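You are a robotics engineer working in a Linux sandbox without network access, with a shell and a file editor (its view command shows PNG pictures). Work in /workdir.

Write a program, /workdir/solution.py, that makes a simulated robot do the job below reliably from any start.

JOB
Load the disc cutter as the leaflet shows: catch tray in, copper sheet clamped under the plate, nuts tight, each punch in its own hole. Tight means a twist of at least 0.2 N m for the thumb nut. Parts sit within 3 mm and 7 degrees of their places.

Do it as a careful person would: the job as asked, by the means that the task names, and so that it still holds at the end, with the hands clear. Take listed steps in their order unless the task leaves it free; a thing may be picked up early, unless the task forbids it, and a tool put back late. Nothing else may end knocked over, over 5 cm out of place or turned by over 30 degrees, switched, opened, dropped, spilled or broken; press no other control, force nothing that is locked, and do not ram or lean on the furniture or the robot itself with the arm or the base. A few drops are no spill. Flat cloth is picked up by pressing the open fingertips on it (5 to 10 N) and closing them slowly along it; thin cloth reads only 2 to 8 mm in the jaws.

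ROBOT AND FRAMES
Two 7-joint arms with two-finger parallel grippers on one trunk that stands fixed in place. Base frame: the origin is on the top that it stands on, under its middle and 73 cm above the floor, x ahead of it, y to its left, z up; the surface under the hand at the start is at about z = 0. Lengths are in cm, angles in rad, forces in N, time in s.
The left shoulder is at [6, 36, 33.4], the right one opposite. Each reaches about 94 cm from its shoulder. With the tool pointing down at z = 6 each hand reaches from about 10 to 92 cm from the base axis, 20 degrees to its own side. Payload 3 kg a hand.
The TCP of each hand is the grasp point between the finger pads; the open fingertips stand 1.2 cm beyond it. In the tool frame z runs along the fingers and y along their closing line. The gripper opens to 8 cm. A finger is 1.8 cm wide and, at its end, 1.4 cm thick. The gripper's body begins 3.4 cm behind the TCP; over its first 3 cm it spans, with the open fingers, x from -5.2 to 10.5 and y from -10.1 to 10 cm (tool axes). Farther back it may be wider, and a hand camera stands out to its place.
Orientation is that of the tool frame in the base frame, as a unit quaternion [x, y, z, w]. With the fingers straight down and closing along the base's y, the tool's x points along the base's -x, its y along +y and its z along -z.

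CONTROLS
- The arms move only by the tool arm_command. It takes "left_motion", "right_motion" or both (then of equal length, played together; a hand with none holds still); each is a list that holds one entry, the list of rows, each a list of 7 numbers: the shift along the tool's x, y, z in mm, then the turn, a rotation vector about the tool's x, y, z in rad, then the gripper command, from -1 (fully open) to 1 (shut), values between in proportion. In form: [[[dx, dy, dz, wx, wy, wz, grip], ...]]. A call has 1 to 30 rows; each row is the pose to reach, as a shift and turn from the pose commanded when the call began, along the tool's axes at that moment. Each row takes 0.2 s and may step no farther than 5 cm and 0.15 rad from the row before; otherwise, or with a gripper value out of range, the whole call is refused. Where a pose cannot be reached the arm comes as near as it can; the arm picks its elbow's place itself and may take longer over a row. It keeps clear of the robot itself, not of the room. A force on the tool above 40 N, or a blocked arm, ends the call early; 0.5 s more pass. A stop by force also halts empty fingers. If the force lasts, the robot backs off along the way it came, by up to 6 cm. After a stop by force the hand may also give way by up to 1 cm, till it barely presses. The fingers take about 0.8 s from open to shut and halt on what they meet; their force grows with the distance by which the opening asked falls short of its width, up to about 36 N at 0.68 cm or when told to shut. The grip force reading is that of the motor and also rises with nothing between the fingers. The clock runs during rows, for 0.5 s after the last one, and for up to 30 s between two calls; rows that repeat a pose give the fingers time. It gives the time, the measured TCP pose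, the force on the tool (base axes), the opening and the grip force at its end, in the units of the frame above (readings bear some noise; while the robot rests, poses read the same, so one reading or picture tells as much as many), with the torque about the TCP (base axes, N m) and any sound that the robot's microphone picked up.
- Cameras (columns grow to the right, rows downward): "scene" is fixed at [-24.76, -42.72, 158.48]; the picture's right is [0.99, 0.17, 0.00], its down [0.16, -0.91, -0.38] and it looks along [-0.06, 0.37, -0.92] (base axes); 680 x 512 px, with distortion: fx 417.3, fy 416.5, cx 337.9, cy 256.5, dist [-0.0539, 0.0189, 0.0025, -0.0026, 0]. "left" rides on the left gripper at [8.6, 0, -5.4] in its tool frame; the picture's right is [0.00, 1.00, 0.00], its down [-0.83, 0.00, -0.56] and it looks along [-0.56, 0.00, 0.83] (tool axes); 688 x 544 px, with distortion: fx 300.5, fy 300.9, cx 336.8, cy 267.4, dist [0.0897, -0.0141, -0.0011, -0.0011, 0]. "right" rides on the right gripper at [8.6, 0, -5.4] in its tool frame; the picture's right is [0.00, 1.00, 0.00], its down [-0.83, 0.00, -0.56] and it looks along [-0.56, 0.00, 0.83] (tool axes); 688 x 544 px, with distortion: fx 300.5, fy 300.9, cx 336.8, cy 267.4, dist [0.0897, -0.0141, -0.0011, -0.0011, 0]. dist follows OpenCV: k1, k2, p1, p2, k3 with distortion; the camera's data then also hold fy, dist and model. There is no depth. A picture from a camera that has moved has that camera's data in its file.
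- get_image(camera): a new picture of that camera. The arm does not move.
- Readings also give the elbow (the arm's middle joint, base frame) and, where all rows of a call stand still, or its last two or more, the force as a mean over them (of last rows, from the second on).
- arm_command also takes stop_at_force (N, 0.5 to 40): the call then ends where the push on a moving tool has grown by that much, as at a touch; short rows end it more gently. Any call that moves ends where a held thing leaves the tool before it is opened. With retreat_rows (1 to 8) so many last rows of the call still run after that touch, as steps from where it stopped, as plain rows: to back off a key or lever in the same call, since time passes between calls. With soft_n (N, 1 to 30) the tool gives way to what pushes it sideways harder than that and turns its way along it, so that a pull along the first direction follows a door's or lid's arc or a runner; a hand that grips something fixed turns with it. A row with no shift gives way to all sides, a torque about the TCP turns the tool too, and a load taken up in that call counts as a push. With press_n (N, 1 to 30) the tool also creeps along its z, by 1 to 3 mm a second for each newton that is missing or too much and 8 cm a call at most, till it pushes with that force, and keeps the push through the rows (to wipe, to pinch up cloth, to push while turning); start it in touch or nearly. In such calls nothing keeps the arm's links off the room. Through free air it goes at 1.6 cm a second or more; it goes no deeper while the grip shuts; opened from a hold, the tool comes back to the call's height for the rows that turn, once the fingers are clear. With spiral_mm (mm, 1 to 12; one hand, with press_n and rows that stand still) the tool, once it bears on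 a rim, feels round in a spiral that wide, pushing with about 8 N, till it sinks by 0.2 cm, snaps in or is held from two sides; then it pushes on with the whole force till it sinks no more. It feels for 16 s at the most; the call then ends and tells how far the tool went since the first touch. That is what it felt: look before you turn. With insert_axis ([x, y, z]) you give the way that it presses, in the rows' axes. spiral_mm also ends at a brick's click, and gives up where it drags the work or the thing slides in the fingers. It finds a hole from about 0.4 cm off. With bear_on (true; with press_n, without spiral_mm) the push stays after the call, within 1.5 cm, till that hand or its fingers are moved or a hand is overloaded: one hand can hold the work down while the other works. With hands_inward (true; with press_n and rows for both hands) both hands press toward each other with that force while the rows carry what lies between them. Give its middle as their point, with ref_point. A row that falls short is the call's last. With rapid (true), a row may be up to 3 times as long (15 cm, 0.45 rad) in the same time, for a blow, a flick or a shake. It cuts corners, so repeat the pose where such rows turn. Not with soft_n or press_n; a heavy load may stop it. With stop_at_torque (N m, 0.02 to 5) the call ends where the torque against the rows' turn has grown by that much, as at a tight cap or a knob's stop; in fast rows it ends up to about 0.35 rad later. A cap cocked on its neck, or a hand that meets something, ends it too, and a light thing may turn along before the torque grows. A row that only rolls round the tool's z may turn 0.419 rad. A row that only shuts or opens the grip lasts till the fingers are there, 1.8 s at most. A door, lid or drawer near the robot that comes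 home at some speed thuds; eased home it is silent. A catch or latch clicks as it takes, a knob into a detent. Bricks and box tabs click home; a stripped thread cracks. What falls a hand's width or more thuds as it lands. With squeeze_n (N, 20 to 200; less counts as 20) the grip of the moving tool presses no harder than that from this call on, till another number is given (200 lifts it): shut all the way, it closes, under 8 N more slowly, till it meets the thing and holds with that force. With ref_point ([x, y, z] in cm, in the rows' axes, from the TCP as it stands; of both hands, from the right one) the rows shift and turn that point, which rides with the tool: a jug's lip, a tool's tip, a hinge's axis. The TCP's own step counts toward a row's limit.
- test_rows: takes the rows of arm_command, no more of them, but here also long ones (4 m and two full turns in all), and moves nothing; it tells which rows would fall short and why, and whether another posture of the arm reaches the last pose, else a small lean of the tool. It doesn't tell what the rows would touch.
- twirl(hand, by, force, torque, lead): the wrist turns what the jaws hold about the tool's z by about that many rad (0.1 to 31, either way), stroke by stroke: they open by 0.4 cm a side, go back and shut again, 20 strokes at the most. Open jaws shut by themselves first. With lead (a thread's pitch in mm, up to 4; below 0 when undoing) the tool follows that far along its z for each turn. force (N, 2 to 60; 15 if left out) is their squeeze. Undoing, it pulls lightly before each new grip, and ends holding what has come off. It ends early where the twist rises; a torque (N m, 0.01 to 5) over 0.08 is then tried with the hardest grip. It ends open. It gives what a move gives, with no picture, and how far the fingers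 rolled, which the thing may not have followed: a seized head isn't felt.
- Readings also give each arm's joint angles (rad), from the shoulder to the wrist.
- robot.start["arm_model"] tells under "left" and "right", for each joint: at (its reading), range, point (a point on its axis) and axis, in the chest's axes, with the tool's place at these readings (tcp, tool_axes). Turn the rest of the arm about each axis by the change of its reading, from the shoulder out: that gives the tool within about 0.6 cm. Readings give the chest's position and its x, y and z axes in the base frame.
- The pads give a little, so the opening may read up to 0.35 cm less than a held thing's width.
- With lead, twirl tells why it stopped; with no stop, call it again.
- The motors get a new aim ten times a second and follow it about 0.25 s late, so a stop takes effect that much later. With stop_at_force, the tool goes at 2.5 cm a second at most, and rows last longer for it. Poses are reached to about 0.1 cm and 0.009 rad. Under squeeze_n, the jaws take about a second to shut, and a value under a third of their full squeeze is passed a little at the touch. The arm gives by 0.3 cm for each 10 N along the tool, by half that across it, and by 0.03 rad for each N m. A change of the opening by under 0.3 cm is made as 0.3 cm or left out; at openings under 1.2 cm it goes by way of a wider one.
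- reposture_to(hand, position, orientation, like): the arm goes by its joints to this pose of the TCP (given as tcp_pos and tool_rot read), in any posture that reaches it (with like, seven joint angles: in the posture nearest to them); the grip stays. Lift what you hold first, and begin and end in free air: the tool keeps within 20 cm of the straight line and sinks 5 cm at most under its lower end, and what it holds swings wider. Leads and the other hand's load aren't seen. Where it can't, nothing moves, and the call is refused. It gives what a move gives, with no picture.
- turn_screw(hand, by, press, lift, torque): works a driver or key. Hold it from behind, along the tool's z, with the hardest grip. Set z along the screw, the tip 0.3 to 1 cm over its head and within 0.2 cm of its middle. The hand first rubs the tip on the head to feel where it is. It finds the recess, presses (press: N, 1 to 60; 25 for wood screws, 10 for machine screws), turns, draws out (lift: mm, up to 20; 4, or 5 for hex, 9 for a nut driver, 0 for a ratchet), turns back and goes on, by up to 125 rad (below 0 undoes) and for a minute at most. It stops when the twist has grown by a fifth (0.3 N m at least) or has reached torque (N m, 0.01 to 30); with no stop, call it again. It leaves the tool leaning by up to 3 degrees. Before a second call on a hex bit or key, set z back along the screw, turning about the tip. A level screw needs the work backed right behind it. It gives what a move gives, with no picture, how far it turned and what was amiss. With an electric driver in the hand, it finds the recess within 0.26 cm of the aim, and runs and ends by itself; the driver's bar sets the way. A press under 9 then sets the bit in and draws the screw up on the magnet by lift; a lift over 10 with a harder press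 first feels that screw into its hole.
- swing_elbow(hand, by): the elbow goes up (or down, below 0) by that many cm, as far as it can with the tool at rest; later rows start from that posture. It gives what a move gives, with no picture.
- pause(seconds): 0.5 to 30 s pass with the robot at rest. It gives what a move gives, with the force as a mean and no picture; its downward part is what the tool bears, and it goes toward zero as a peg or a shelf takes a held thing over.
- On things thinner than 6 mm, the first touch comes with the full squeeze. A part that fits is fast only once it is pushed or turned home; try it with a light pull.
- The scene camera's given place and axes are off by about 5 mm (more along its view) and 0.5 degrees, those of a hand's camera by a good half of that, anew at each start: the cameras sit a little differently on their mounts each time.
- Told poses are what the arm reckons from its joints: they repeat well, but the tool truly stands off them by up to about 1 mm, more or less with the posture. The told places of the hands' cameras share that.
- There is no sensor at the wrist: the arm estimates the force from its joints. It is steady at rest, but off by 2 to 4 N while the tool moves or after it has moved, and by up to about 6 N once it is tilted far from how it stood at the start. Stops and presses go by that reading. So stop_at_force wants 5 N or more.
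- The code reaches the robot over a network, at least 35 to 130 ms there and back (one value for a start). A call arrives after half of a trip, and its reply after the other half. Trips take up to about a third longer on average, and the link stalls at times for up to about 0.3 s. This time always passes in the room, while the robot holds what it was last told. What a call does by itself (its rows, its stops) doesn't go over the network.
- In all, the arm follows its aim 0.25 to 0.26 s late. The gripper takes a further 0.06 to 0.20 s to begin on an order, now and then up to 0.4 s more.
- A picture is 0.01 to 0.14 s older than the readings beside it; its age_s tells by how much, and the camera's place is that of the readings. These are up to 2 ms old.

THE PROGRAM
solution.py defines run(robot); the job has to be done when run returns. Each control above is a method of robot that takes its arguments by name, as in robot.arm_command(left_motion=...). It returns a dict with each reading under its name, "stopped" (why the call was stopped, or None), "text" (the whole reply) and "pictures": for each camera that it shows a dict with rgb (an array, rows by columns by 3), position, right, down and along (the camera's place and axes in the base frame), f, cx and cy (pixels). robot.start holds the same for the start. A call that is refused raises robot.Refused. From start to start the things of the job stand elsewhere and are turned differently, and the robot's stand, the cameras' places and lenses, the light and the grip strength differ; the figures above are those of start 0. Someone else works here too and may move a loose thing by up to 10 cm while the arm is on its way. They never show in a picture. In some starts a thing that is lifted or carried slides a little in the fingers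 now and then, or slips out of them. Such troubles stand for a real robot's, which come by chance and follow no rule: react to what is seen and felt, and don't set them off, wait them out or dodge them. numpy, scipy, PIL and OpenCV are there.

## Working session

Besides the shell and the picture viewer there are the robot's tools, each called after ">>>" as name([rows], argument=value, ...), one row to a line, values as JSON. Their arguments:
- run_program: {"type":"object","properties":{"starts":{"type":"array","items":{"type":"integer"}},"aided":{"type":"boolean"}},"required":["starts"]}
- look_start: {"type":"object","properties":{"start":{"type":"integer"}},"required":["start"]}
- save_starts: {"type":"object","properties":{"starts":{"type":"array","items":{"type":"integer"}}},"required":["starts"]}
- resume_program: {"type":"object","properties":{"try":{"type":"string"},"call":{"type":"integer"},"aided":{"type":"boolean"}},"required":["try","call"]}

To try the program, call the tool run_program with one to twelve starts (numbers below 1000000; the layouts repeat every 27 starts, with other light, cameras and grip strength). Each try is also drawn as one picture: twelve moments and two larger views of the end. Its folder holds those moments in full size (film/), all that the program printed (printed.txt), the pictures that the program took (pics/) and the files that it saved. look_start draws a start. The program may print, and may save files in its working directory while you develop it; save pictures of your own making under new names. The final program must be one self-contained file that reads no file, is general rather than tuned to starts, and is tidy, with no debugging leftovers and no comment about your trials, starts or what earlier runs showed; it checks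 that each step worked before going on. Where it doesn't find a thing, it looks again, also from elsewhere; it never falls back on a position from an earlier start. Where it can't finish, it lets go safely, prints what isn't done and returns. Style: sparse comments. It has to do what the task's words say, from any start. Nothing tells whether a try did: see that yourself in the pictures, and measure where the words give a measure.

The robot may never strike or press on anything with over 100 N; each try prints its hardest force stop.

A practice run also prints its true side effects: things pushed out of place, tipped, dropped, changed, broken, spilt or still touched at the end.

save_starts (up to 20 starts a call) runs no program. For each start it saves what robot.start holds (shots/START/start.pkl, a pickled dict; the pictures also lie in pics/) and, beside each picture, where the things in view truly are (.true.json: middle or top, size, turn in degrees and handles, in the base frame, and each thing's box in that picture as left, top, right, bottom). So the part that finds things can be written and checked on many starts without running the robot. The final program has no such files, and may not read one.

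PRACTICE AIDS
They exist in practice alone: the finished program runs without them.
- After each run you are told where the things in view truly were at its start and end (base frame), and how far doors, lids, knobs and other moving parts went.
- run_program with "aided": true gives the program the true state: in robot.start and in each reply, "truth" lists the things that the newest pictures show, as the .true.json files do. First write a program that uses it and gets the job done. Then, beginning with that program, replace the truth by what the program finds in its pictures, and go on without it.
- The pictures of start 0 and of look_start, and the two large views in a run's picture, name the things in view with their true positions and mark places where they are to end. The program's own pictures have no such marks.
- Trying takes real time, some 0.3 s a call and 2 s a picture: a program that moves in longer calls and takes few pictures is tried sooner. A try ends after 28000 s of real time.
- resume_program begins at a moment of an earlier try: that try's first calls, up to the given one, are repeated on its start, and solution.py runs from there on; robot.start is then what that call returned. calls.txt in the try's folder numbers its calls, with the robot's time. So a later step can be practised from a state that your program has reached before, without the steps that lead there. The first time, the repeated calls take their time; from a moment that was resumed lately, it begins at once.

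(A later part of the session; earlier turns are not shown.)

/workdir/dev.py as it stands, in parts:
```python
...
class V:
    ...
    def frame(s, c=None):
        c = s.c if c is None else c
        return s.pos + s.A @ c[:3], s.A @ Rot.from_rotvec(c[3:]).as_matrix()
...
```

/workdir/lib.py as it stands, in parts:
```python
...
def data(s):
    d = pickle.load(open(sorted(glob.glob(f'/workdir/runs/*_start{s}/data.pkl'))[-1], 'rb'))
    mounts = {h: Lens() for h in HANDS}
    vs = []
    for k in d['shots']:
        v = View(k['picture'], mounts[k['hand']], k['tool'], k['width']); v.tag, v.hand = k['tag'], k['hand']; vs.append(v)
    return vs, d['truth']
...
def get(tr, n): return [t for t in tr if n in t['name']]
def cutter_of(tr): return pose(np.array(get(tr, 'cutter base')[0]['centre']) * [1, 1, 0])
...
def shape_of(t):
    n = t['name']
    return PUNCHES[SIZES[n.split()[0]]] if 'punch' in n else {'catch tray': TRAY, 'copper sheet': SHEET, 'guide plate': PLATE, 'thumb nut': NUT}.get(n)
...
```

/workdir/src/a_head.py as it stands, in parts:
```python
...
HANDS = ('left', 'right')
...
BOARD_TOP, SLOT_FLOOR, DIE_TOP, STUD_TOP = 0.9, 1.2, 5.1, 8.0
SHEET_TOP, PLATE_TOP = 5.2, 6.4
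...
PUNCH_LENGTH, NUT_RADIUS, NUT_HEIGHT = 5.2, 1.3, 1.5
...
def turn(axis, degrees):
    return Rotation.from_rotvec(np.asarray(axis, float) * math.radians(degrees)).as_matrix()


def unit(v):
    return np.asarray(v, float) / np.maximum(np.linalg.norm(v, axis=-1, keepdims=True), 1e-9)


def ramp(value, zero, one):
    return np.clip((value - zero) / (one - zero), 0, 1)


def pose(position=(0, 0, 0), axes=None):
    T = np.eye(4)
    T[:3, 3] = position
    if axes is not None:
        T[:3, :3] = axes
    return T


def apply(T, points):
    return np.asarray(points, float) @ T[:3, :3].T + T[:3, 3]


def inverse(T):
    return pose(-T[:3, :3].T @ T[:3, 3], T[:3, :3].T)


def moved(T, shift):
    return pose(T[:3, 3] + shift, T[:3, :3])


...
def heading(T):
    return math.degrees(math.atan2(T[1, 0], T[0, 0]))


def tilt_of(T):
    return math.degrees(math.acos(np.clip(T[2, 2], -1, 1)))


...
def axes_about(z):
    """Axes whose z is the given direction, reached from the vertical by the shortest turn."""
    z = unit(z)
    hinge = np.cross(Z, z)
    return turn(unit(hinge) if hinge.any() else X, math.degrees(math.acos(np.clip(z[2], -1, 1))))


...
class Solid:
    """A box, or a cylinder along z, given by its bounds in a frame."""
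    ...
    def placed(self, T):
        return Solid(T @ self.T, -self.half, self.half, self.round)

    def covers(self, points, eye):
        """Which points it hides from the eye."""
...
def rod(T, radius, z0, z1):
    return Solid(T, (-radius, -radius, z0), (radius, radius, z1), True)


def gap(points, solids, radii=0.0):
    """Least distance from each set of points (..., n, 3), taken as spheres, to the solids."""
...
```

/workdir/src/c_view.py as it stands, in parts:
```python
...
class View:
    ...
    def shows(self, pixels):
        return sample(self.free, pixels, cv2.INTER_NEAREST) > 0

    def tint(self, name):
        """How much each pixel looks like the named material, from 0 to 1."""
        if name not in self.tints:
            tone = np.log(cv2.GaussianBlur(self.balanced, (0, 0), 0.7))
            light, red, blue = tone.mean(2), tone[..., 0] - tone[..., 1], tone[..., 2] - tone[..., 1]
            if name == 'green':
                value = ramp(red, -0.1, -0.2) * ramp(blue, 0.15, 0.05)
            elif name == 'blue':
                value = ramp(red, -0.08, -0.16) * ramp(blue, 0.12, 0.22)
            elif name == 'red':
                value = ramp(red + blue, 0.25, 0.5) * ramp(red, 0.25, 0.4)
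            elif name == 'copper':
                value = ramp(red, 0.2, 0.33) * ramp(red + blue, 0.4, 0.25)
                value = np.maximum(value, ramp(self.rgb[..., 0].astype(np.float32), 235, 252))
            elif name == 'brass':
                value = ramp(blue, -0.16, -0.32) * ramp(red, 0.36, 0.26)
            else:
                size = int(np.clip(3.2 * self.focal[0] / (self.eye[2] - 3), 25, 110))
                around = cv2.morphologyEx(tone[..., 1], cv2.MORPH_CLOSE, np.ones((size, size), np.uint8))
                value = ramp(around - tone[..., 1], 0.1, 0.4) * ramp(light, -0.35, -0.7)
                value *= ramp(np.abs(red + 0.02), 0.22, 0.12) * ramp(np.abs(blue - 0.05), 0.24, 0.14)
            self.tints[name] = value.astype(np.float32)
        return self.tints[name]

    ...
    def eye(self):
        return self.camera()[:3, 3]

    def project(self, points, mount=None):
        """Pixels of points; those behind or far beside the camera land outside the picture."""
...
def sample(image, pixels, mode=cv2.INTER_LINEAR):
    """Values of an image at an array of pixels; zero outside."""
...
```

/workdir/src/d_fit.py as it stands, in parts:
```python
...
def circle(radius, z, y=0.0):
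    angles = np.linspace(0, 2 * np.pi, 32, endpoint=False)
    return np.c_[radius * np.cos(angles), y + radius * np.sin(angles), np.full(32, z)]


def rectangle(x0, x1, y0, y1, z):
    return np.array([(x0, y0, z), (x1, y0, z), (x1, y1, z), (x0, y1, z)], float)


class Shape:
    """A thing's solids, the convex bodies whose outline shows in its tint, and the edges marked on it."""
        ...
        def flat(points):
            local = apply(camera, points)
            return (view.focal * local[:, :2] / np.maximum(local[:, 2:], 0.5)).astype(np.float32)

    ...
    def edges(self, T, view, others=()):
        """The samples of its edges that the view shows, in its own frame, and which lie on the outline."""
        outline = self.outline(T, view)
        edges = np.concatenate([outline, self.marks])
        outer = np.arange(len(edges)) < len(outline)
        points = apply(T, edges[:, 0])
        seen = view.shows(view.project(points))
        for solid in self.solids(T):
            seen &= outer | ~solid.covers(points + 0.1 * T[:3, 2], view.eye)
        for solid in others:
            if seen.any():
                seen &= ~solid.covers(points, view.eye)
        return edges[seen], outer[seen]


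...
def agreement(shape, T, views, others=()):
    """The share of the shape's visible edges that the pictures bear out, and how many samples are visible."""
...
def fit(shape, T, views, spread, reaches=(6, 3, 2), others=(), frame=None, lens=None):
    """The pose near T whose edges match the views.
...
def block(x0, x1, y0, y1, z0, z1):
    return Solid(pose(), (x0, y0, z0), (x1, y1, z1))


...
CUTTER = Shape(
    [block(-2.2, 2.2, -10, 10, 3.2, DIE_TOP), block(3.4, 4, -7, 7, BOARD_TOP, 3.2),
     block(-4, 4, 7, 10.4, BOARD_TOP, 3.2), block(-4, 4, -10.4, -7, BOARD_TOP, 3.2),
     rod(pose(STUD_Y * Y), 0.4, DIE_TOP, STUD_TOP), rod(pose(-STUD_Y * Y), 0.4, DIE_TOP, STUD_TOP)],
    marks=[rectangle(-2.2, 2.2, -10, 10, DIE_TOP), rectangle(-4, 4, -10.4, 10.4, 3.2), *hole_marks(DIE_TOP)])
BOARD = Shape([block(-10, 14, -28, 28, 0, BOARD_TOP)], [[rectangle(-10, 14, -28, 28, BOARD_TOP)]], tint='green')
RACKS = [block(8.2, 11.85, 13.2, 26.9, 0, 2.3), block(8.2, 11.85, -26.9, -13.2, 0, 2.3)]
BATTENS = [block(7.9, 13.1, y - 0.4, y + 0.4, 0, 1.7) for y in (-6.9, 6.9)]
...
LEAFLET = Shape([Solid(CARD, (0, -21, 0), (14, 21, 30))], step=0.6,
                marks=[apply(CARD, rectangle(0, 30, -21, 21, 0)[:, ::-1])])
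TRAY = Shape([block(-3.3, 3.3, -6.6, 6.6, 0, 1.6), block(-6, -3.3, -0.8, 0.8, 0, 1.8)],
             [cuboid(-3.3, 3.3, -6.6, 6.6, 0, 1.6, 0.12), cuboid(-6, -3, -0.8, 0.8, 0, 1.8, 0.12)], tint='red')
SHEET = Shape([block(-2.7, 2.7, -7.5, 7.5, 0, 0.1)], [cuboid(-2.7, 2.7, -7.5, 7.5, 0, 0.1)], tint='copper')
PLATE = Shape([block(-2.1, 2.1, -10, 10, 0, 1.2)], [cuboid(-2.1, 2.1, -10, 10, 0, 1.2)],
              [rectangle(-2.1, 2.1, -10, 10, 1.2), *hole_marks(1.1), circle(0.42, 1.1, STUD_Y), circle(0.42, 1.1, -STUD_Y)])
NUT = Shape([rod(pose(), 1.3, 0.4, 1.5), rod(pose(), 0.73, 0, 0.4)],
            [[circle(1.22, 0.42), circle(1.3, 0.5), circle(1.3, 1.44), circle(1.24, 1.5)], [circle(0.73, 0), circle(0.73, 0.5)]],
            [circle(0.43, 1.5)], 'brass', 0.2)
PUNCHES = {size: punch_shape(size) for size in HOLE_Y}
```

View /workdir/v.png

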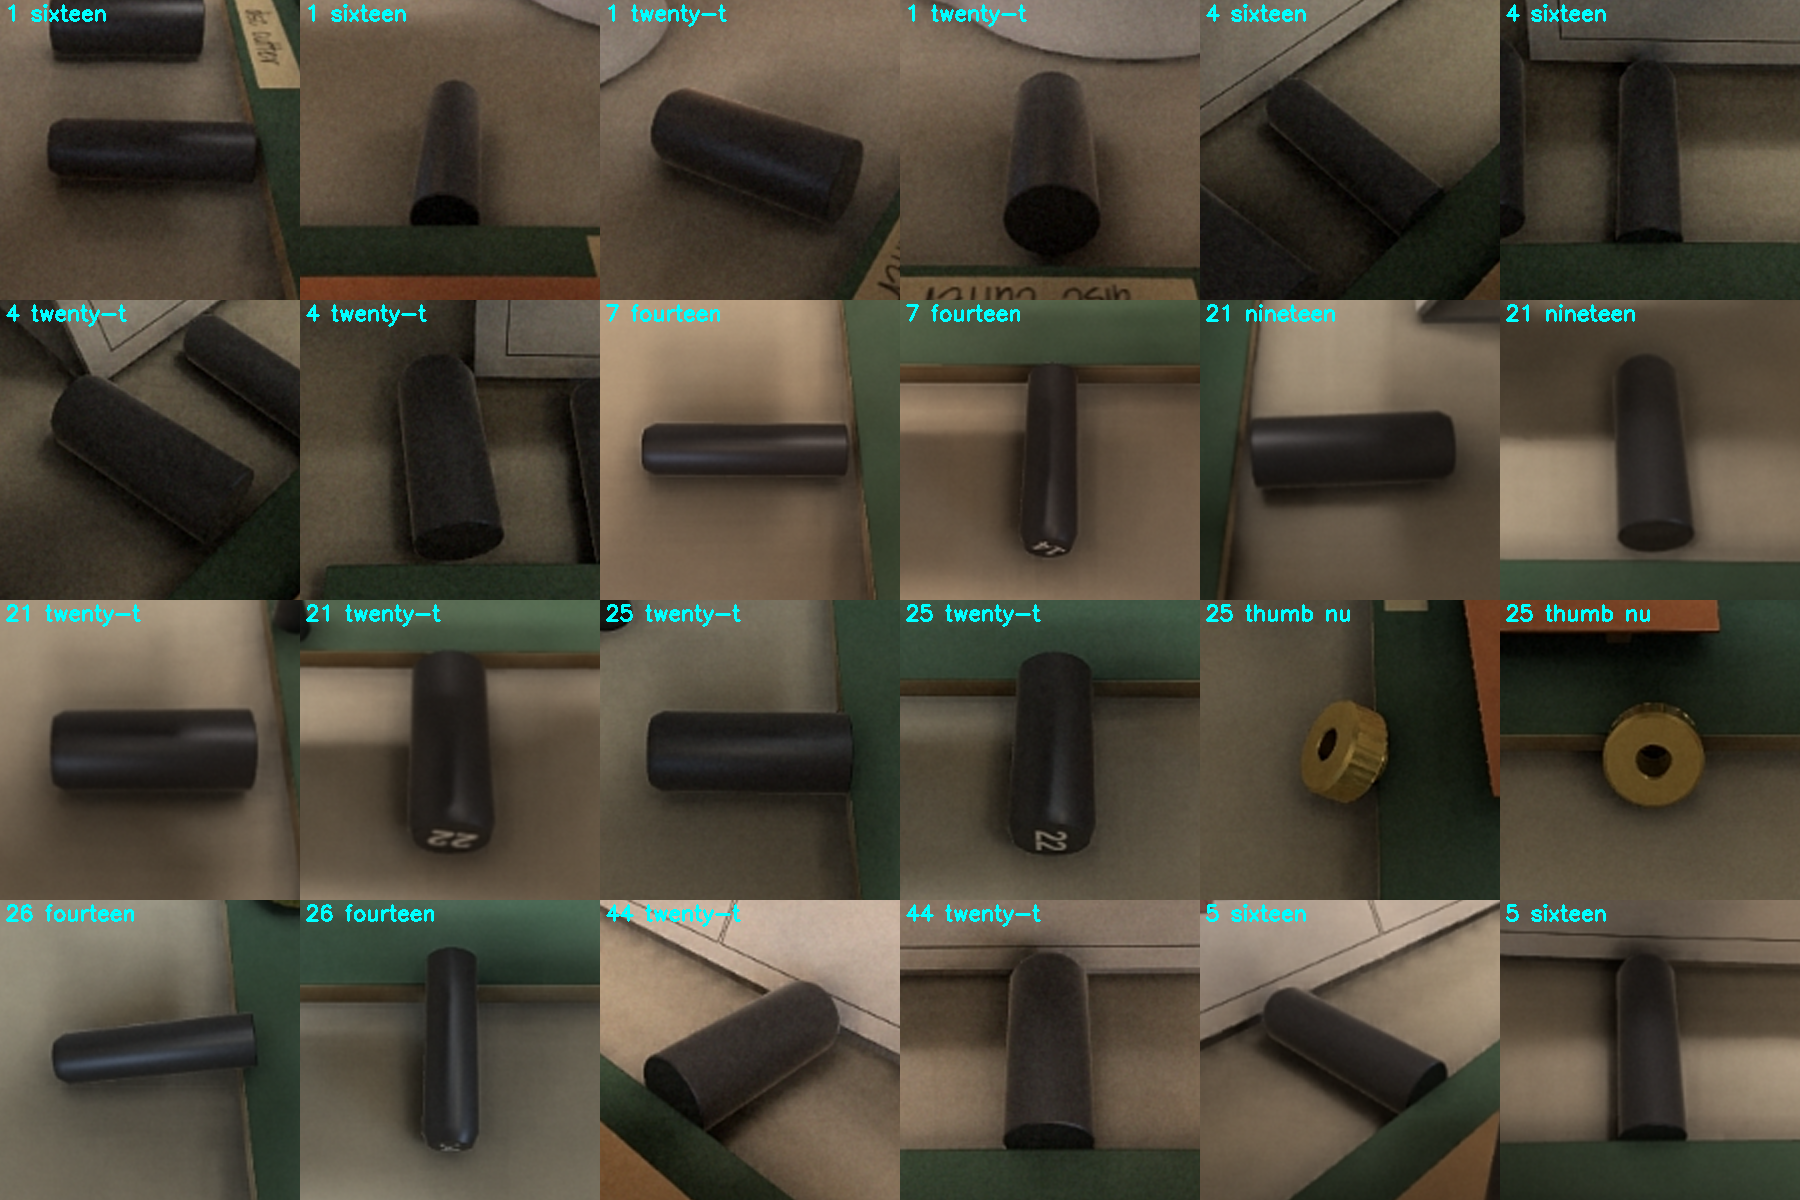

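```bash
cd /workdir && python3 - <<'E'
s=open('src/d_fit.py').read()
s=s.replace("""        for solid in self.solids(T):
            seen &= outer | ~solid.covers(points + 0.1 * T[:3, 2], view.eye)""","""        raised = points + 0.1 * np.sign(edges[:, 0, 2:] - 0.5) * T[:3, 2]
        for solid in self.solids(T):
            seen &= outer | ~solid.covers(raised, view.eye)""")
s=s.replace("[circle(0.43, 1.5)], 'brass', 0.2)","[circle(0.43, 1.5), circle(0.43, 0), circle(0.73, 0)], 'brass', 0.2)")
open('src/d_fit.py','w').write(s)
s=open('src/c_view.py').read()
s=s.replace("ramp(self.rgb[..., 0].astype(np.float32), 235, 252)","ramp(light, 0.22, 0.36)")
s=s.replace("""                value = ramp(around - tone[..., 1], 0.1, 0.4) * ramp(light, -0.35, -0.7)
""","""                on_board = ramp(cv2.blur(self.tint('green'), (size, size)), 0.2, 0.4)
                value = np.maximum(ramp(around - tone[..., 1], 0.1, 0.4), on_board) * ramp(light, -0.3, -0.65)
""")
open('src/c_view.py','w').write(s)
E
cat > src/e_find.py <<'E'


# ---------------------------------------------------------------- finding things

LEVEL = (1.0, 1.0, 0.01, 0.03, 0.03, 3)
LOOSE = (1.0, 1.0, 0.5, 8, 8, 6)
HOMING = (9, 6, 4, 3, 2)


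class Chart:
    """A grid over the bench on which several views are laid over each other."""

    CELL = 0.25

    def __init__(self, frame, views, screens=()):
        grid = np.meshgrid(np.arange(-34, 40, self.CELL), np.arange(-56, 52, self.CELL), 0, indexing='ij')
        self.frame, self.views, self.weights = frame, views, []
        self.points = apply(frame, np.stack(grid, -1)[:, :, 0]).astype(np.float32)
        coarse = self.points[2::4, 2::4] + 2 * Z
        for view in views:
            weight = ramp(np.linalg.norm(coarse - view.eye, axis=2), 75, 25)
            for screen in screens:
                weight *= ~screen.covers(coarse, view.eye)
            self.weights.append(np.kron(weight, np.ones((4, 4))).astype(np.float32))

    def blend(self, read, z):
        """The mean of what read(view, pixels) gives at a height, over the views that show each cell."""
        total, count = 0, 0.05
        for view, weight in zip(self.views, self.weights):
            pixels = view.project(self.points + np.multiply.outer(z, Z))
            weight = weight * cv2.erode(view.shows(pixels).astype(np.uint8), None)
            total, count = total + read(view, pixels) * weight, count + weight
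        return np.array(total / count, np.float32, ndmin=3)

    def tinted(self, tint, z):
        return self.blend(lambda view, pixels: sample(view.tint(tint), pixels), z)

    def lines(self, z):
        """The direction of edges, as the cosine and sine of twice the angle."""
        def read(view, pixels):
            dx, dy = np.gradient(np.log(sample(view.balanced, pixels) + 0.05), axis=(0, 1))
            power = (dx * dx + dy * dy).sum(2) + 1e-6
            return np.array([(dx * dx - dy * dy).sum(2), 2 * (dx * dy).sum(2)]) / power * ramp(power ** 0.5, 0.02, 0.14)

        return ndimage.gaussian_filter(self.blend(read, z), (0, 0.8, 0.8))

    def stamp(self, shape, T):
        """How the shape shows on the chart when its middle is over the centre cell."""
        half = math.ceil((np.linalg.norm(shape.points - shape.middle, axis=1).max() + 1.3) / self.CELL)
        if shape.tint:
            ticks = np.arange(-half, half + 1) * self.CELL
            cells = np.stack(np.meshgrid(ticks, ticks, 0, indexing='ij'), -1)[:, :, 0]
            distance = np.min([solid.distance(cells) for solid in shape.solids(T)], 0)
            inside, around = distance < 0, (distance > 0.5) & (distance < 1.2)
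            return [inside / inside.sum() - 0.6 * around / around.sum()]
        marks = apply(T, shape.marks)[..., :2]
        marks = marks[np.abs(marks[:, 0]).max(1) < half * self.CELL]
        along = unit(marks[:, 1] - marks[:, 0])
        cells = tuple((marks[:, 0] / self.CELL + half).round().astype(int).T)
        stamps = np.zeros((2, 2 * half + 1, 2 * half + 1))
        np.add.at(stamps[0], cells, (along[:, 1] ** 2 - along[:, 0] ** 2) / len(marks))
        np.add.at(stamps[1], cells, -2 * along[:, 0] * along[:, 1] / len(marks))
        return stamps

    def search(self, shape, evidence, attitudes, z, count, least=0.0):
        """Likely poses of the shape with its middle at height z, the best first."""
        poses = [pose(axes=axes) @ pose(-shape.middle) for axes in attitudes]
        best, which = np.full(self.points.shape[:2], -1.0), np.zeros(self.points.shape[:2], int)
        for i, T in enumerate(poses):
            score = sum(cv2.filter2D(layer, -1, stamp, borderType=cv2.BORDER_CONSTANT)
                        for layer, stamp in zip(evidence, self.stamp(shape, T)))
            which[score > best] = i
            best = np.maximum(best, score)
        cells = np.argwhere((best == ndimage.maximum_filter(best, 9)) & (best > least))
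        cells = sorted(map(tuple, cells), key=lambda cell: -best[cell])[:count]
        z = np.broadcast_to(z, best.shape)
        return [pose(self.points[cell] + z[cell] * Z, self.frame[:3, :3]) @ poses[which[cell]] for cell in cells]


def headings(step, low=0, high=360, axes=np.eye(3)):
    return [turn(Z, angle) @ axes for angle in np.arange(low, high, step)]


def spun(shape, T, axes):
    """The pose with the shape turned about its middle, in its own axes."""
    return T @ pose(shape.middle, axes) @ pose(-shape.middle)


def best_fit(shape, poses, views, spread=LOOSE, others=(), reaches=HOMING):
    """The agreement and pose of the best of the fits that begin at these poses."""
    fits = [fit(shape, T, views, spread, reaches, others) for T in poses]
    return max(((agreement(shape, T, views, others)[0], T) for T in fits), key=lambda found: found[0], default=(0, None))


def nearest_views(views, point, count=6):
    seeing = [view for view in views if view.shows(view.project(point[None]))[0]]
    return sorted(seeing, key=lambda view: np.linalg.norm(view.eye - point))[:count]


def number_seen(size, T, views, others=()):
    """Evidence that a punch's white number is at its top (above 0) or at its other end (below 0)."""
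    face = np.concatenate([circle(share * size / 2, 0) for share in (0.15, 0.35, 0.55)])
    evidence = 0.0
    for view in views:
        for sign, z in ((1, PUNCH_LENGTH), (-1, 0)):
            points = apply(T, face + z * Z)
            sight = view.eye - points[0]
            height = sign * T[:3, 2] @ sight / (sight @ sight) * size * view.focal[0]
            pixels = view.project(points)
            if height > 5 and view.shows(pixels).all() and not any(s.covers(points, view.eye).mean() > 0.5 for s in others):
                dark, bright = np.percentile(sample(view.balanced, pixels).mean(1), (15, 92))
                evidence += sign * min(height / 10, 2) * (2 * ramp(bright / dark, 1.25, 1.7) - 1)
    return evidence


class Part:
    def __init__(self, name, shape, size=None):
        self.name, self.shape, self.size = name, shape, size
        self.T, self.done = None, False

    @property
    def middle(self):
        return apply(self.T, self.shape.middle)

    def solids(self):
        return [] if self.T is None else self.shape.solids(self.T)


class Bench:
    """Where everything is."""

    def __init__(self, trunk):
        self.trunk, self.board, self.leaflet, self.cloth = trunk, None, None, []
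        self.cutter, self.tray = Part('cutter base', CUTTER), Part('catch tray', TRAY)
        self.sheet, self.plate = Part('copper sheet', SHEET), Part('guide plate', PLATE)
        self.nuts = [Part('thumb nut', NUT), Part('thumb nut', NUT)]
        self.punches = [Part(f'{size * 10:.0f} mm punch', shape, size) for size, shape in PUNCHES.items()]
        self.parts = [self.tray, self.sheet, self.plate, *self.nuts, *self.punches]

    def room(self):
        if self.board is None:
            return []
        leaflet = self.board @ pose((15, 0, 0)) if self.leaflet is None else self.leaflet
        walls = [block(-90, 90, 52.3, 90, 0, 150), block(40.5, 90, -90, 90, 0, 150)]
        return [wall.placed(self.board) for wall in walls] + LEAFLET.solids(leaflet) + self.cloth

    def supports(self):
        fixed = [] if self.board is None else [solid.placed(self.board) for solid in BOARD.blocks + RACKS + BATTENS]
        return [block(-20, 120, -90, 90, -10, 0)] + fixed

    def things(self, *without):
        return [solid for part in [self.cutter] + self.parts if part not in without for solid in part.solids()]

    def screens(self, *without):
        return self.things(*without) + self.supports()[1:] + self.room()[2:3]

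    def ground(self, points):
        """The height of what a small thing would rest on at these places."""
        height = np.zeros(points.shape[:-1])
        for solid in self.supports()[1:4] + self.things(self.tray, *self.nuts, *self.punches):
            if not solid.round:
                level = np.concatenate([points[..., :2], np.full_like(points[..., :1], solid.T[2, 3])], -1)
                height = np.where(solid.distance(level) < 0, np.maximum(height, solid.T[2, 3] + solid.half[2]), height)
        return height

    def settled(self, part, T, views):
        """The pose made exactly level where the part lies or stands flat."""
        shape, tilt = part.shape, tilt_of(T)
        slack = 7 if shape is NUT else 2 if part.size is None else 4
        if tilt < slack:
            axes = turn(Z, heading(T))
        elif abs(tilt - 90) < slack and (part.size or shape is NUT):
            axes = axes_about(T[:3, 2] * [1, 1, 0])
        else:
            return T
        level = pose(apply(T, shape.middle), axes) @ pose(-shape.middle)
        lowest = apply(level, np.concatenate(shape.bodies))[:, 2].min()
        rest = min((0, BOARD_TOP, SLOT_FLOOR, 1.7, 2.1, DIE_TOP, SHEET_TOP, PLATE_TOP), key=lambda z: abs(z - lowest))
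        if part.size or shape is NUT:
            rest = min((0, BOARD_TOP, 2.3, SHEET_TOP, PLATE_TOP), key=lambda z: abs(z - lowest))
        if abs(rest - lowest) > 0.35:
            return T
        return fit(shape, moved(level, (rest - lowest) * Z), views, LEVEL, (3, 2), self.screens(part))

    def find_board(self, views):
        chart = Chart(pose((30, 6, 0)), views)
        poses = chart.search(BOARD, chart.tinted('green', BOARD_TOP), headings(4, -24, 25), BOARD.middle[2], 2, 0.2)
        score, T = best_fit(BOARD, poses, views, LEVEL, reaches=(14, 9, 5, 3))
        self.board = T if score > 0.2 else None

    def find_fixtures(self, views):
        chart = Chart(self.board, views, self.trunk)
        poses = chart.search(CUTTER, chart.lines(DIE_TOP), headings(3, -45, 46), CUTTER.middle[2], 3)
        score, T = best_fit(CUTTER, poses, views, LEVEL)
        self.cutter.T = T if score > 0.3 else None
        lower_edge = Shape([block(-0.1, 0.1, -21, 21, 0, 0.1)], marks=[rectangle(0, 0.01, -21, 21, 0)])
        lines = chart.lines(0.5) * (apply(inverse(self.board), chart.points)[..., 0] > 14.6)
        poses = chart.search(lower_edge, lines, headings(1.5, -15, 16), 0.05, 3)
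        poses = [T @ pose((x, y, 0)) for T in poses for x in (-0.7, 0) for y in (-1.5, 0, 1.5)]
        score, T = best_fit(LEAFLET, poses, views[:8], LEVEL, self.trunk, (6, 4, 2))
        self.leaflet = T if score > 0.3 else None
        blue = cv2.morphologyEx(np.uint8(chart.tinted('blue', 1.0)[0] > 0.5), cv2.MORPH_OPEN, np.ones((7, 7)))
        blue = chart.points[(blue > 0) & (chart.points @ self.board[:3, 1] - self.board[:3, 3] @ self.board[:3, 1] < -26)]
        self.cloth = [Solid(pose(), blue.min(0), blue.max(0) + 5 * Z)] if len(blue) else []

    def find_large(self, chart, part, heights):
        shape, poses = part.shape, []
        for z in heights:
            evidence = chart.tinted(shape.tint, z) if shape.tint else chart.lines(z)
            middle = z - (shape.middle[2] if shape is PLATE else 0)
            poses += chart.search(shape, evidence, headings(5, 0, 180 if shape is SHEET else 360), middle, 2, 0.08)
        if shape is PLATE:
            poses += [spun(shape, T, turn(Z, 180)) for T in poses]
        others = self.screens(part)
        poses = [T for T in poses if gap(apply(T, shape.middle[None]), self.things(part)) > -0.2]
        score, T = best_fit(shape, poses, chart.views, others=others, reaches=(9, 5, 3))
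        if score > 0.35:
            views = nearest_views(chart.views, apply(T, shape.middle))
            part.T = self.settled(part, fit(shape, T, views, LOOSE, others=others), views)
        return score

    def is_free(self, point):
        local = apply(inverse(self.board), point)
        return abs(local[1]) < 50 and local[0] < 38 and gap(point[None], self.things(self.tray) + self.trunk + self.room()[:3]) > 0.2

    def find_nuts(self, chart):
        z = self.ground(chart.points) + 0.9
        brass = chart.tinted('brass', z) * (np.abs(z - 3.2) > 0.01)
        found = []
        for T in chart.search(NUT, brass, [np.eye(3)], z, 6, 0.25):
            middle = apply(T, NUT.middle)
            views = nearest_views(chart.views, middle, 4)
            if self.is_free(middle):
                tilts = [np.eye(3), turn(X, 180)] + headings(90, axes=turn(Y, 45)) + headings(45, axes=turn(Y, 90))
                poses = [spun(NUT, T, axes) for axes in tilts]
                found.append((*best_fit(NUT, poses, views, (1, 1, 0.5, 20, 20, 20), self.screens(), (5, 3, 2)), views))
        found.sort(key=lambda nut: -nut[0])
        for part in (nut for nut in self.nuts if nut.T is None):
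            found = [nut for nut in found if nut[0] > 0.4 and self.is_free(apply(nut[1], NUT.middle))]
            if found:
                part.T = self.settled(part, *found[0][1:])

    def find_punches(self, chart):
        usual = PUNCHES[1.4]
        ground = self.ground(chart.points)
        standing = np.min([chart.tinted('black', z) for z in (2.6, 3.5, 4.4)], 0)
        poses = chart.search(PUNCHES[1.0], standing, [np.eye(3)], np.minimum(ground, BOARD_TOP) + 2.6, 12, 0.15)
        lying = chart.tinted('black', ground + 0.8)
        poses += chart.search(usual, lying, headings(15, 0, 180, turn(Y, 90)), ground + 0.8, 10, 0.3)
        missing = [part for part in self.punches if part.T is None]
        found = []
        for T in poses:
            middle = apply(T, usual.middle)
            views = nearest_views(chart.views, middle, 5)
            if self.is_free(middle):
                spread = (1, 1, 0.3, 1, 1, 1) if tilt_of(T) < 45 else (1, 1, 0.4, 10, 10, 10)
                T = fit(usual, T, views, spread, (7, 5), self.screens())
                for part in missing:
                    found.append((*best_fit(part.shape, [T], views, spread, self.screens(), (5, 3, 2)), part, views))
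        for score, T, part, views in sorted(found, key=lambda punch: -punch[0]):
            axis = apply(T, np.outer([1.0, 2.6, 4.2], Z))
            if score > 0.35 and part.T is None and gap(axis, self.things(self.tray)) > 0.2:
                if tilt_of(T) > 45 and number_seen(part.size, T, chart.views, self.screens()) < 0:
                    T = spun(part.shape, T, turn(X, 180))
                part.T = self.settled(part, T, views)
                part.score = score

    def find_parts(self, views):
        """Look anew for every part that is not in its place yet."""
        for part in self.parts:
            part.T = part.T if part.done else None
        chart = Chart(self.board, views, self.trunk + self.room()[2:3])
        for part, heights in ((self.tray, [1.7]), (self.sheet, [0.5, 2.2, SHEET_TOP]), (self.plate, [1.4, 2.1, 2.9, PLATE_TOP])):
            if part.T is None:
                part.score = self.find_large(chart, part, heights)
        if any(part.T is None for part in self.nuts):
            self.find_nuts(chart)
        if any(part.T is None for part in self.punches):
            self.find_punches(chart)
E
cat >> lib.py <<'E'
def trunk_solids():
    t = [rod(pose(), 5, 0, 7.5), rod(pose((-4, 0, 0)), 3, 0, 110)]
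    for y in (36, -36): T = pose((6, y, 0)); t += [rod(T, 8, 0, 28), Solid(T, (-16, -9.5, 0), (3.5, 9.5, 5))]
    return t
def compare(bench, tr, quiet=True):
    out = []
    for p in bench.parts:
        ts = [t for t in tr if shape_of(t) is p.shape]
        if p.T is None: out.append(f'MISSING {p.name}'); continue
        if not ts: continue
        t = min(ts, key=lambda t: np.linalg.norm(p.middle - t['centre'])); e = p.middle - t['centre']
        dt = tilt_of(p.T) - t['tilt']; dy = 0
        if p.shape in (TRAY, PLATE, SHEET): dy = (heading(p.T) - t['yaw'] - 90 + 180) % 360 - 180
        if p.shape is SHEET: dy = (dy + 90) % 180 - 90
        bad = np.linalg.norm(e) > 0.3 or abs(dt) > 4 or abs(dy) > 2
        if bad or not quiet: out.append(f"{'BAD ' if bad else ''}{p.name} e{e.round(2).tolist()} tilt {tilt_of(p.T):.0f}/{t['tilt']} dy {dy:.1f} s{getattr(p, 'score', 0):.2f}")
        elif p.size and t['tilt'] > 45: out.append(f'{p.name} top->{p.T[:2, 2].round(1).tolist()} at x{(p.middle - bench.board[:3, 3])[0]:.0f}')
    return out
E
cat > t.py <<'E'
exec(open('lib.py').read())
for s in map(int,sys.argv[1:]):
    vs,tr=data(s); C=cutter_of(tr); t0=time.time()
    b=Bench(trunk_solids()); b.find_board(vs[:1]); t1=time.time()
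    if b.board is None: print(s,'no board'); continue
    e0=(b.board[:3,3]-C[:3,3]).round(2),round(heading(b.board),1)
    vs=[v for v in vs if v.tag in('survey','die')]
    b.find_fixtures(vs)
    for h in HANDS:
        hv=[v for v in vs if v.hand==h]
        if hv: fit(CUTTER,b.cutter.T,hv,LEVEL,(12,8,5,3,2,2),lens=hv[0].lens)
    b.find_fixtures(vs); t2=time.time()
    lf=get(tr,'leaflet')[0]; L=pose(np.array(lf['centre'])*[1,1,0],turn(Z,lf['yaw']+90))@pose((-9.65,0,0))
    b.find_parts(vs); t3=time.time()
    print(s,'board',e0,'cutter',(b.cutter.T[:3,3]-C[:3,3]).round(2),'leaf',(b.leaflet[:3,3]-L[:3,3]).round(2),round(heading(b.leaflet)-heading(L),1),'cloth',[( (c.T[:3,3]-C[:3,3]).round(),c.half.round()) for c in b.cloth],np.diff([t0,t1,t2,t3]).round(1))
    print('    ',compare(b,tr),'scores',[round(float(getattr(p,'score',0)),2) for p in b.parts])
E
python3 t.py 5 1 0 10 7 26 > o1.txt 2>&1 & python3 t.py 21 11 4 25 29 44 > o2.txt 2>&1; wait; cat o1.txt o2.txt
```

```text
5 board (array([ 0.19,  0.38, -0.01]), -0.3) cutter [ 0.01  0.09 -0.01] leaf [-0.01  0.05  0.  ] 0.1 cloth [(array([ 11., -44.,   2.]), array([ 7., 12.,  3.]))] [ 0.3  6.2 21.1]
     ['BAD thumb nut e[0.46, 0.18, -0.0] tilt 90/90 dy 0.0 s0.00', 'BAD 12 mm punch e[-18.25, -10.66, 0.0] tilt 0/0 dy 0.0 s0.83', 'BAD 14 mm punch e[18.21, 10.86, -0.0] tilt 0/0 dy 0.0 s0.52', '16 mm punch top->[1.0, 0.0] at x17'] scores [0.76, 0.89, 0.77, 0.0, 0.0, 0.78, 0.83, 0.52, 0.71, 0.82, 0.87]
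1 board (array([0.14, 0.13, 0.02]), -0.3) cutter [0.06 0.04 0.06] leaf [ 0.13 -0.    0.03] -0.1 cloth [(array([ 11., -44.,   3.]), array([ 7., 12.,  3.]))] [ 0.3  6.  20.8]
     ['BAD thumb nut e[-0.06, -0.12, 0.19] tilt 9/0 dy 0.0 s0.00', '16 mm punch top->[1.0, -0.0] at x-13', 'BAD 22 mm punch e[43.22, -4.1, -0.01] tilt 90/90 dy 0.0 s0.55'] scores [0.65, 0.93, 0.85, 0.0, 0.0, 0.77, 0.78, 0.84, 0.68, 0.69, 0.55]
0 board (array([-0.38,  0.16, -0.01]), 0.0) cutter [ 0.02  0.01 -0.02] leaf [ 0.06 -0.08 -0.  ] 0.5 cloth [(array([ 11., -44.,   2.]), array([ 8., 12.,  3.]))] [ 0.3  4.3 15.9]
     ['BAD 14 mm punch e[-1.53, 44.32, -2.95] tilt 83/0 dy 0.0 s0.61'] scores [0.7, 0.97, 0.91, 0.0, 0.0, 0.89, 0.86, 0.61, 0.92, 0.91, 0.96]
10 board (array([-0.02,  0.37, -0.02]), 0.2) cutter [-0.08  0.09 -0.04] leaf [-0.07 -0.09 -0.02] 0.4 cloth [(array([ 11., -44.,   2.]), array([ 7., 12.,  3.]))] [ 0.3  6.  20.1]
     ['BAD 10 mm punch e[12.34, 2.18, -0.9] tilt 0/0 dy 0.0 s0.48'] scores [0.71, 0.85, 0.8, 0.0, 0.0, 0.48, 0.69, 0.67, 0.85, 0.86, 0.83]
7 board (array([-0.25,  0.14, -0.01]), -0.2) cutter [-0.13  0.03 -0.01] leaf [-0.1  -0.02 -0.  ] 0.5 cloth [(array([ 11., -44.,   2.]), array([ 7., 12.,  3.]))] [ 0.3  6.3 21.2]
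     ['14 mm punch top->[1.0, -0.0] at x-13'] scores [0.75, 0.95, 0.88, 0.0, 0.0, 0.79, 0.85, 0.72, 0.91, 0.75, 0.83]
26 board (array([ 0.15, -0.17,  0.02]), 0.1) cutter [ 0.09 -0.07  0.04] leaf [0.13 0.01 0.03] -0.3 cloth [(array([ 11., -44.,   3.]), array([ 8., 12.,  3.]))] [ 0.3  7.2 21.9]
     ['14 mm punch top->[-1.0, 0.0] at x-12'] scores [0.69, 0.93, 0.83, 0.0, 0.0, 0.77, 0.77, 0.67, 0.94, 0.83, 0.93]
21 board (array([-0.01,  0.08, -0.01]), -0.4) cutter [ 0.08  0.09 -0.06] leaf [ 0.04 -0.05 -0.02] 0.4 cloth [(array([ 11., -44.,   2.]), array([ 7., 12.,  3.]))] [ 0.3  6.6 21.2]
     ['BAD 12 mm punch e[0.07, 0.09, -0.41] tilt 0/0 dy 0.0 s0.68', '19 mm punch top->[1.0, 0.1] at x17', '22 mm punch top->[-1.0, -0.0] at x-14'] scores [0.66, 0.95, 0.83, 0.0, 0.0, 0.73, 0.68, 0.79, 0.87, 0.76, 0.63]
11 board (array([-0.33,  0.19, -0.01]), -0.2) cutter [ 0.05 -0.11  0.01] leaf [ 0.11 -0.08 -0.01] -0.7 cloth [(array([ 11., -44.,   2.]), array([ 7., 12.,  3.]))] [ 0.3  6.1 20.3]
     ['BAD thumb nut e[-0.21, -0.29, -0.05] tilt 0/0 dy 0.0 s0.00', 'BAD thumb nut e[0.01, -0.2, -0.09] tilt 16/0 dy 0.0 s0.00'] scores [0.62, 0.57, 0.63, 0.0, 0.0, 0.54, 0.7, 0.57, 0.75, 0.55, 0.68]
4 board (array([-0.15,  0.07,  0.  ]), -0.3) cutter [-0.05  0.1   0.  ] leaf [ 0.    0.01 -0.  ] 0.3 cloth [(array([ 11., -44.,   2.]), array([ 7., 12.,  3.]))] [ 0.4  6.1 18.1]
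     ['BAD 10 mm punch e[26.8, 3.25, -0.9] tilt 0/0 dy 0.0 s0.67', '16 mm punch top->[-1.0, -0.0] at x17', 'BAD 22 mm punch e[-0.08, 0.39, -0.12] tilt 85/90 dy 0.0 s0.43'] scores [0.74, 0.89, 0.84, 0.0, 0.0, 0.67, 0.78, 0.86, 0.58, 0.73, 0.43]
25 board (array([-0.01,  0.45, -0.02]), -0.1) cutter [-0.   -0.08  0.  ] leaf [ 0.04  0.02 -0.01] -0.4 cloth [(array([ 11., -44.,   2.]), array([ 7., 12.,  3.]))] [ 0.3  6.2 20.9]
     ['22 mm punch top->[1.0, -0.0] at x-12'] scores [0.7, 0.88, 0.84, 0.0, 0.0, 0.67, 0.84, 0.81, 0.78, 0.92, 0.73]
29 board (array([-0.27,  0.03,  0.02]), -0.3) cutter [-0.01  0.    0.02] leaf [ 0.09 -0.07  0.02] 0.5 cloth [(array([ 11., -44.,   3.]), array([ 7., 12.,  3.]))] [ 0.4  6.4 21.8]
     ['BAD 22 mm punch e[1.39, -0.18, -1.93] tilt 113/0 dy 0.0 s0.62'] scores [0.77, 0.86, 0.75, 0.0, 0.0, 0.75, 0.7, 0.76, 0.77, 0.77, 0.62]
44 board (array([-0.02,  0.28,  0.02]), 0.1) cutter [-0.03  0.09  0.07] leaf [-0.04  0.03  0.03] 0.3 cloth [(array([ 11., -44.,   3.]), array([ 7., 12.,  3.]))] [ 0.4  7.4 19.9]
     ['22 mm punch top->[-1.0, -0.0] at x16'] scores [0.72, 0.78, 0.79, 0.0, 0.0, 0.67, 0.75, 0.77, 0.74, 0.68, 0.61]
```

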